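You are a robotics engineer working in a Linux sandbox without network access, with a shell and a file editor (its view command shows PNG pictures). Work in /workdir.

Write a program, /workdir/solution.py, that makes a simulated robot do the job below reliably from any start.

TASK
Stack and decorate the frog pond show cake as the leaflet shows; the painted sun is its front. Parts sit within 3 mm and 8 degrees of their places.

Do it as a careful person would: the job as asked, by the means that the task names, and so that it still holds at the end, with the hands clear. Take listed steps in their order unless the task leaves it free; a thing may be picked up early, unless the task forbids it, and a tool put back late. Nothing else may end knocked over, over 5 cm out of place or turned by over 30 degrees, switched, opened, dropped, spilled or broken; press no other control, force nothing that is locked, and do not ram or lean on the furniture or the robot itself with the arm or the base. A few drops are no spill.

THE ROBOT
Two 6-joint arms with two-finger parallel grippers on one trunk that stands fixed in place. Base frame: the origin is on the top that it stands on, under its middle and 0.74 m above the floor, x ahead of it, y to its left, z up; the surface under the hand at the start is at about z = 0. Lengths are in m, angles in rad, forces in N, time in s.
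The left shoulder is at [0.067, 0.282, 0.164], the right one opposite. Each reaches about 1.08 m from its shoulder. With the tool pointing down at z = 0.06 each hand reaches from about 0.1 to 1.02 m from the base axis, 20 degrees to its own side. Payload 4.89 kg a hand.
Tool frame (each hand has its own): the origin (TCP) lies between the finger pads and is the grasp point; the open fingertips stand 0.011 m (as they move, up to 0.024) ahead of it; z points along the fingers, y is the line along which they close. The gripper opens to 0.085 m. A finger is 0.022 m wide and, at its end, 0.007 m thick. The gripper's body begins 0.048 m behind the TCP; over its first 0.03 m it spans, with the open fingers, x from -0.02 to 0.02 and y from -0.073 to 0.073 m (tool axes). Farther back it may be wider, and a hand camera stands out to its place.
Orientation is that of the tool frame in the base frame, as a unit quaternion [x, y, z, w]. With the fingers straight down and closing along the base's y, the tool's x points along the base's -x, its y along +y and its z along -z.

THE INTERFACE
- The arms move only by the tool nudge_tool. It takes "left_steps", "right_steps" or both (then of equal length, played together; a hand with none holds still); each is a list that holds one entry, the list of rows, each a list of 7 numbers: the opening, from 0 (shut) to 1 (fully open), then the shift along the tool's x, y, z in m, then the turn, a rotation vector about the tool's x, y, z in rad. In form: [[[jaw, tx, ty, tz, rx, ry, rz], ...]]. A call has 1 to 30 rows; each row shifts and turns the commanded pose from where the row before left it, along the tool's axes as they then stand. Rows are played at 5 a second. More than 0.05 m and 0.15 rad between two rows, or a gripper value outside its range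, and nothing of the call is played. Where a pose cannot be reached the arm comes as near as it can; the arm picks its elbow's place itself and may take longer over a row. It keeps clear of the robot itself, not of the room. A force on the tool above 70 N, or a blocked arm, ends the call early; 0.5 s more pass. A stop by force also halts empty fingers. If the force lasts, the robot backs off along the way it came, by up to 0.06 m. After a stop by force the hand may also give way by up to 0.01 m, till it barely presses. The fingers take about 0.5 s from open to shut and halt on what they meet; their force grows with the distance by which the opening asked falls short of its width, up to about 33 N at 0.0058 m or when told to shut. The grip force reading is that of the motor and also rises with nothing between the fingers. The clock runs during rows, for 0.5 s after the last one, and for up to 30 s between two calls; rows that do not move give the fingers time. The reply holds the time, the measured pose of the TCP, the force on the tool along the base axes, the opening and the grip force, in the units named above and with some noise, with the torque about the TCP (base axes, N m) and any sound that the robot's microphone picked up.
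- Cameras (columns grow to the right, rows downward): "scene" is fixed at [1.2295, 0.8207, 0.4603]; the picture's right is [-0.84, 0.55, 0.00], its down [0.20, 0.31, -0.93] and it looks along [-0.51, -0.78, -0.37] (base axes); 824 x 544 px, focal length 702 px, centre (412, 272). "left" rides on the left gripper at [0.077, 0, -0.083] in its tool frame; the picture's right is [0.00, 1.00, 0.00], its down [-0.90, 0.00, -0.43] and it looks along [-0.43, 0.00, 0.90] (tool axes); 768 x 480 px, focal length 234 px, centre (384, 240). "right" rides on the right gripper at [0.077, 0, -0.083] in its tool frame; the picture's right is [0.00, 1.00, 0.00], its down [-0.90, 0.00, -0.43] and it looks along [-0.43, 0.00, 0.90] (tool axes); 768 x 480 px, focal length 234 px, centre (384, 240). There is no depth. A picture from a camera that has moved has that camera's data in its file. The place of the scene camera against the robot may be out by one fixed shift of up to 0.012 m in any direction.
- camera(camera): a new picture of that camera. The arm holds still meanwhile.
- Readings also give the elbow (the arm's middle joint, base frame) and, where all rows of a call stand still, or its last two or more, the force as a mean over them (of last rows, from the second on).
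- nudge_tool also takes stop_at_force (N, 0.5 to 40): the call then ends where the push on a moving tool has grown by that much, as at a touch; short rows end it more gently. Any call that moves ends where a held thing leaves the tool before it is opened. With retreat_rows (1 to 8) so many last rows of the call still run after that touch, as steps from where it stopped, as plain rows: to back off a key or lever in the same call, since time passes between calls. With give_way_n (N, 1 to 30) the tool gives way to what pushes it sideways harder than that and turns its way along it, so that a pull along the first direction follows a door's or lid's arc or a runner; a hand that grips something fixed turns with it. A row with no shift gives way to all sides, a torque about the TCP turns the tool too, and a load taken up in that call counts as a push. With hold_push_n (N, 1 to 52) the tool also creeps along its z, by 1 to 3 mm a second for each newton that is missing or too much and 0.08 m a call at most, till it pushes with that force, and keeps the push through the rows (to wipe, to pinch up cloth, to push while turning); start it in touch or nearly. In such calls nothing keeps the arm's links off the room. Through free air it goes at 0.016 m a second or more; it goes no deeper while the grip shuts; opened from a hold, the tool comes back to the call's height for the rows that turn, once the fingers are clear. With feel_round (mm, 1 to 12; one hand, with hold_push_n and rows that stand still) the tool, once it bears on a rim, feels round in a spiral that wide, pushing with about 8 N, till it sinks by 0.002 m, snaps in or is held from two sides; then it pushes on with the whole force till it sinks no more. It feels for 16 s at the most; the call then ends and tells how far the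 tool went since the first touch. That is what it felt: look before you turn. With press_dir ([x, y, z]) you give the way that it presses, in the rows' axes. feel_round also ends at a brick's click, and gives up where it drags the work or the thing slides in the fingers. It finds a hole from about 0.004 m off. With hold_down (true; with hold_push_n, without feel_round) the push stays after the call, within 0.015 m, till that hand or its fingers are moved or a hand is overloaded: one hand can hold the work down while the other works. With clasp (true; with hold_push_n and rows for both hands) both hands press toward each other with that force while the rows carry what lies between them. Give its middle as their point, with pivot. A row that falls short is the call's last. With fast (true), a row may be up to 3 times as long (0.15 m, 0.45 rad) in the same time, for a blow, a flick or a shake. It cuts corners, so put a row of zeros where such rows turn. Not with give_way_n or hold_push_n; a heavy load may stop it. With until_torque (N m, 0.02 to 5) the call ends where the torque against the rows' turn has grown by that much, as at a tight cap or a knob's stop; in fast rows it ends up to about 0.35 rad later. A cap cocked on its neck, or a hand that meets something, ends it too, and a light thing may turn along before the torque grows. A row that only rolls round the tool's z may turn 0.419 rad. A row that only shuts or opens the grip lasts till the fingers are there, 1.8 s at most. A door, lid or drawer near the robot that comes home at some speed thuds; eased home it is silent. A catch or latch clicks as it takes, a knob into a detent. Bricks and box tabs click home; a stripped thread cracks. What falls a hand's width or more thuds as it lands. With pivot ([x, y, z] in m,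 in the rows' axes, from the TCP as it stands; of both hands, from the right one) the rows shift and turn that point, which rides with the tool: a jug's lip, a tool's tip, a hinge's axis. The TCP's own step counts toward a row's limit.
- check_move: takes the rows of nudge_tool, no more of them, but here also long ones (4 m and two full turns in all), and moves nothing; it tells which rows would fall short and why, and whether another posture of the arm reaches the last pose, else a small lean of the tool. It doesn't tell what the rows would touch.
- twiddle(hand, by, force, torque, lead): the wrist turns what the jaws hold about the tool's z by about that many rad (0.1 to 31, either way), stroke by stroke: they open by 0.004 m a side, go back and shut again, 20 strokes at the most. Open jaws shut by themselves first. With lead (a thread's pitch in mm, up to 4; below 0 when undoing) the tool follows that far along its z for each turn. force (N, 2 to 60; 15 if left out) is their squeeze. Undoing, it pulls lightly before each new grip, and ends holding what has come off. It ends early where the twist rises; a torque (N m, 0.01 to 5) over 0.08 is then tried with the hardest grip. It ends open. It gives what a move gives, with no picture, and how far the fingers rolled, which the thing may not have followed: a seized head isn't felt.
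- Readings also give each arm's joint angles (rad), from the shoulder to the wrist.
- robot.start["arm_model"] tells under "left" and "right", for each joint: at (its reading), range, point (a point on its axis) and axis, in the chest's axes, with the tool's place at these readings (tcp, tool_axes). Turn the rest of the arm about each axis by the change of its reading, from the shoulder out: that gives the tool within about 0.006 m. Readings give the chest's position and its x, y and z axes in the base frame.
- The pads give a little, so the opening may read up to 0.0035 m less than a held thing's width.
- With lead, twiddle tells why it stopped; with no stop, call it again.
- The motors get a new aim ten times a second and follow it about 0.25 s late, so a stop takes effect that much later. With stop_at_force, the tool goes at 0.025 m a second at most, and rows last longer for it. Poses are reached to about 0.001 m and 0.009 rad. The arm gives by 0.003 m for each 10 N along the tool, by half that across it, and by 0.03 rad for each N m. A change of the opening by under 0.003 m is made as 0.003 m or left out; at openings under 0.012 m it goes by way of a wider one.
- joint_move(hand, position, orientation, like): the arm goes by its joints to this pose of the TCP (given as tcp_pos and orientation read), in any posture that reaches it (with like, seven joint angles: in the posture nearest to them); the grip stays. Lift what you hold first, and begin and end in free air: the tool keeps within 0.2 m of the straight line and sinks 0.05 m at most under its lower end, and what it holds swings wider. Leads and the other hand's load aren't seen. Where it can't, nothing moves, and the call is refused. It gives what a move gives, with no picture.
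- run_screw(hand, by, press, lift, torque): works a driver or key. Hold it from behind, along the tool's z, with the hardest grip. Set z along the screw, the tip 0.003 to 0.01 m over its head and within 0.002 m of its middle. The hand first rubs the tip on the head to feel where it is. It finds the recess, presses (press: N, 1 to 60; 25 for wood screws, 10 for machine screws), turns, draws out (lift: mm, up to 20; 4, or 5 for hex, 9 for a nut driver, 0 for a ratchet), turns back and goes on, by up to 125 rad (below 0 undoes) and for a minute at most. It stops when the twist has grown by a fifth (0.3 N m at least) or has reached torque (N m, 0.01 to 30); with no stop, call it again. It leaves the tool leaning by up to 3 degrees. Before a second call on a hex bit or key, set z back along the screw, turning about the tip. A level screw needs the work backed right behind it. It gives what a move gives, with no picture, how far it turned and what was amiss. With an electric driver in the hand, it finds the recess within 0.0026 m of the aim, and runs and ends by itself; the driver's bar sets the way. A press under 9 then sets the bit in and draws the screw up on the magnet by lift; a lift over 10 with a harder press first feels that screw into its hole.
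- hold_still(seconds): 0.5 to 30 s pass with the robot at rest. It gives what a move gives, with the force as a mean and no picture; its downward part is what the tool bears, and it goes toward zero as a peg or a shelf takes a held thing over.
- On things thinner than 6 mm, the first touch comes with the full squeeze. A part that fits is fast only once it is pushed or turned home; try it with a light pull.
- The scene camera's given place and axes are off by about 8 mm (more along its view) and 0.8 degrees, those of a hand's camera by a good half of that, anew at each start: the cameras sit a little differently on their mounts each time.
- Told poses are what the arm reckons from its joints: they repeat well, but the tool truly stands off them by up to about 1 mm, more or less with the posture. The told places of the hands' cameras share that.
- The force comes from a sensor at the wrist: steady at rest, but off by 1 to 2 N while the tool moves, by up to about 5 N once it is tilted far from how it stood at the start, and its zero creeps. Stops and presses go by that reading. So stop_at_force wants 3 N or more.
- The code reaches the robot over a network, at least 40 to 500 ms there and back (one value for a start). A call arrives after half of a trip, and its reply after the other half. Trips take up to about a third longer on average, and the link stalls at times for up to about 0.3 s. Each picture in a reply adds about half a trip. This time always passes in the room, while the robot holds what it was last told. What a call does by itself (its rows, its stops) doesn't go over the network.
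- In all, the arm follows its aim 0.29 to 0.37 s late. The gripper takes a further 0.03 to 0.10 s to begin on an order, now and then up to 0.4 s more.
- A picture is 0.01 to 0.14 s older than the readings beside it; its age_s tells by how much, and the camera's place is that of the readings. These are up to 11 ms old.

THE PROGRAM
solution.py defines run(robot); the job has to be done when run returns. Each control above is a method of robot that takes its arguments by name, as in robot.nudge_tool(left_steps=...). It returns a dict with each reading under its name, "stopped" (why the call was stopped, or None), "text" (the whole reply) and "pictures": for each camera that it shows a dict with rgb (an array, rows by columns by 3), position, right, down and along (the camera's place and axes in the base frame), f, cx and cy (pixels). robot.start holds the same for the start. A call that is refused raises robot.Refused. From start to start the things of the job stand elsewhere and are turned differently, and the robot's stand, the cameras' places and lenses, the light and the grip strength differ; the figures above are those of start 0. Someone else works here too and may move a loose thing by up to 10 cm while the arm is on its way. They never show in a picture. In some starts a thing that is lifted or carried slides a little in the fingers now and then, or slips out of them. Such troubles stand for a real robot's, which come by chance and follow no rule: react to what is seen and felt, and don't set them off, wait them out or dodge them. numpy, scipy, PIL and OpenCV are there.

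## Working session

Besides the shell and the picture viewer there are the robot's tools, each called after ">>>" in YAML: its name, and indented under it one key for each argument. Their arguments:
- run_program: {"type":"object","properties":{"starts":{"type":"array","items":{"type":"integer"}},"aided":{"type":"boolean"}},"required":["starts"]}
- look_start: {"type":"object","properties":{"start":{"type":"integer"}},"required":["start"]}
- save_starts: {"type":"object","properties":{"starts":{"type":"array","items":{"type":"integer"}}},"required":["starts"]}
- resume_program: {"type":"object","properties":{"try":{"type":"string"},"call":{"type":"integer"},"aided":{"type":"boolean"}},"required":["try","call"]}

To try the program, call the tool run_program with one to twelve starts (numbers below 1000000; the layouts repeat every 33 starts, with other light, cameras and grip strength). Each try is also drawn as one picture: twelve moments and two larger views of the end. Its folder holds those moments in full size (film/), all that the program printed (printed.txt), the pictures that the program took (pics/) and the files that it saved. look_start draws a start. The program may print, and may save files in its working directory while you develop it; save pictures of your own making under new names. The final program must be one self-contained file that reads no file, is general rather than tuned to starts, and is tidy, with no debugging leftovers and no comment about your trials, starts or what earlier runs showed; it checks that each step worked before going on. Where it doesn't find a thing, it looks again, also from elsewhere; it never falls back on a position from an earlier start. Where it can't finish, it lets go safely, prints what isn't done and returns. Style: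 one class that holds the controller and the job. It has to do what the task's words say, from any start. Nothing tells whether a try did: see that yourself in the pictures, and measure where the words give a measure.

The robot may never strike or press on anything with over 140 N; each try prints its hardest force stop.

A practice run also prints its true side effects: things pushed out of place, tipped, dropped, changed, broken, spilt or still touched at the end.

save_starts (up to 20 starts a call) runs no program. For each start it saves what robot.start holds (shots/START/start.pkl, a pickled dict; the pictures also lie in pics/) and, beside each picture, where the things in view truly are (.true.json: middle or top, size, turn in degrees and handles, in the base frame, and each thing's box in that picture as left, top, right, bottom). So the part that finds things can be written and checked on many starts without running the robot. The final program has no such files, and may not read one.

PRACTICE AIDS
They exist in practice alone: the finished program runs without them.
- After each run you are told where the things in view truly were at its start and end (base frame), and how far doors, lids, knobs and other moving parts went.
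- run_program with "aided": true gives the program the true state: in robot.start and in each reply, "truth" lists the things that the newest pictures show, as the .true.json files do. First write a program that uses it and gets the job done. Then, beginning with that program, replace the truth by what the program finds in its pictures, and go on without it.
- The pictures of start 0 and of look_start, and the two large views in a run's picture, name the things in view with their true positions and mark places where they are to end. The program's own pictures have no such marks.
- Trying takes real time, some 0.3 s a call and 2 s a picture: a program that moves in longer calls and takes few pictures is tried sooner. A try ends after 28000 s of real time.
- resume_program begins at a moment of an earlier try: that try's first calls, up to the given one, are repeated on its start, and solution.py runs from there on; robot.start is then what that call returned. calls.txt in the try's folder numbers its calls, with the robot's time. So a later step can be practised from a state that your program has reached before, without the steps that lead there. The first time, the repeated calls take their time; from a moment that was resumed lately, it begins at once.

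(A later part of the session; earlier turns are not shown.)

```bash
cd /workdir/dev; export OMP_NUM_THREADS=1 OPENBLAS_NUM_THREADS=1; for v in old new; do cp vu.py /tmp/$v/; sed -i 's/^SAVE=1/SAVE=0/' /tmp/$v/dry.py; (cd /tmp/$v; timeout 560 python dry.py 27 29 1 7 24 19 20 25 26 28 31 32 17 8 2 3 4 5 6 9 10 11 12 13 16 18 21 22 23 30 > out.txt 2>&1) & done; wait; for v in old new; do echo "== $v"; cut -c1-230 /tmp/$v/out.txt; done
```

```text
== old
27 x0.79 **NO pillar (1.01, -0.45, 90), (1.03, -0.34, 90) t130 | l ly pad d0 l30 c6 | PUSHl 0.055 -0.032 | ok | l ly pad d0 l30 c7 sh t51 | FINE | r l tier d90 l65 c6 cpu 216
29 x0.81 PUSHl 0.028 -0.028 | ok | l ly pad d0 l30 c11 t24 | r candle d0 l20 c5 sh t18 | l candle d0 l25 c2 t10 cpu 73
1 x0.65 GRAB | l ly padTABLE d57 l57 c1 t14 cpu 48
7 x0.59 r ly pad d0 l45 c7 | PUSHl 0.03  -0.026 | ok | l ly pad d0 l15 c2 sh t50 cpu 79
24 x0.62 PUSHl 0.031 -0.024 | ok | l ly pad d0 l15 c2 t101 cpu 129
== new
27 x0.79 **NO pillar (1.01, -0.45, 90), (1.03, -0.34, 90) t129 | l ly pad d0 l30 c6 | PUSHl 0.055 -0.032 | ok | l ly pad d0 l30 c7 sh t51 | FINE | r l tier d90 l65 c6 cpu 215
29 x0.81 PUSHl 0.028 -0.028 | FINE | l ly pad d0 l30 c7 sh t38 | r candle d0 l20 c5 sh t17 | l candle d0 l25 c2 t10 cpu 85
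1 x0.65 GRAB | l ly padTABLE d57 l57 c1 t14 cpu 48
7 x0.59 r ly pad d0 l45 c7 | PUSHl 0.03  -0.026 | ok | l ly pad d0 l15 c2 sh t50 cpu 78
```

```bash
cd /workdir; cp dev/final_032.py solution.py; python -m py_compile solution.py && echo compiled; md5sum solution.py runs/032_start143/solution.py runs/033_start197/solution.py; grep -c -E "^class " solution.py; grep -n -E "^(class |def run|import |from )" solution.py; grep -n -i -E "\bopen\(|pickle|truth|imwrite|\.save\(|TODO|debug" solution.py; echo "-- layout 27 history"; for d in runs/*_start27 runs/*_start60 runs/*_start93 runs/*_start126; do [ -d $d ] && { echo "== $d"; grep -E "giving up|not done" $d/printed.txt; }; done; echo "-- leaflet push limits"; grep -n -A22 "def move_leaflet" solution.py
```

```text
compiled
3eba6e39f137715e7138de2eacab625f  solution.py
3eba6e39f137715e7138de2eacab625f  runs/032_start143/solution.py
3eba6e39f137715e7138de2eacab625f  runs/033_start197/solution.py
2
7:from functools import lru_cache
8:from itertools import product
9:from types import SimpleNamespace as Record
11:import cv2
12:import numpy as np
13:from scipy import ndimage
14:from scipy.optimize import least_squares
15:from scipy.spatial.transform import Rotation
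1094:class Setback(Exception):
1102:class CakeBuilder:
2313:def run(robot):
-- layout 27 history
== runs/010_start27
== runs/017_start60
== runs/026_start93
== runs/031_start126
-- leaflet push limits
1915:    def move_leaflet(self, sites):
1916-        """Push the leaflet aside, well within what counts as its place, if an arm then reaches a part."""
1917-        leaflet, foot = self.leaflet, self.leaflet.frame
1918-        things = self.bodies()[len(self.barriers()) + 1:]
1919-        for hand, (forward, inward) in product(HANDS, ((0.028, 0.028), (0.058, 0.025), (0.02, 0.02))):
1920-            way = foot[:3, :3] @ (forward, -HANDS[hand] * inward, 0)
1921-            goal = pushed(foot, HANDS[hand], way)
1922-            edge = carry(goal, np.linspace(-Y, Y, 60) * LEAFLET_SIZE[0] / 2 + Z * 0.005)
1923-            if (np.linalg.norm((goal - leaflet.home)[:2, 3]) < 0.04
1924-                    and min(distance_to(body, edge).min() for body in things) > 0.012):
1925-                start = self.beside_leaflet(hand, way)
1926-                leaflet.frame = goal
1927-                helps = start is not None and self.last_resort(sites)
1928-                leaflet.frame = foot
1929-                if helps:
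1930-                    self.push_leaflet(hand, start, way)
1931-                    return True
1932-        return False
1933-
1934-    def beside_leaflet(self, hand, way):
1935-        """A pose with the shut fingers just short of the leaflet's side edge, low down, fit for a push; or None."""
1936-        foot, side, balls = self.leaflet.frame, HANDS[hand], self.hand_balls(0)
1937-        edge = sheet_of(foot) @ pose((0, side * LEAFLET_SIZE[0] / 2, 0.055))
```

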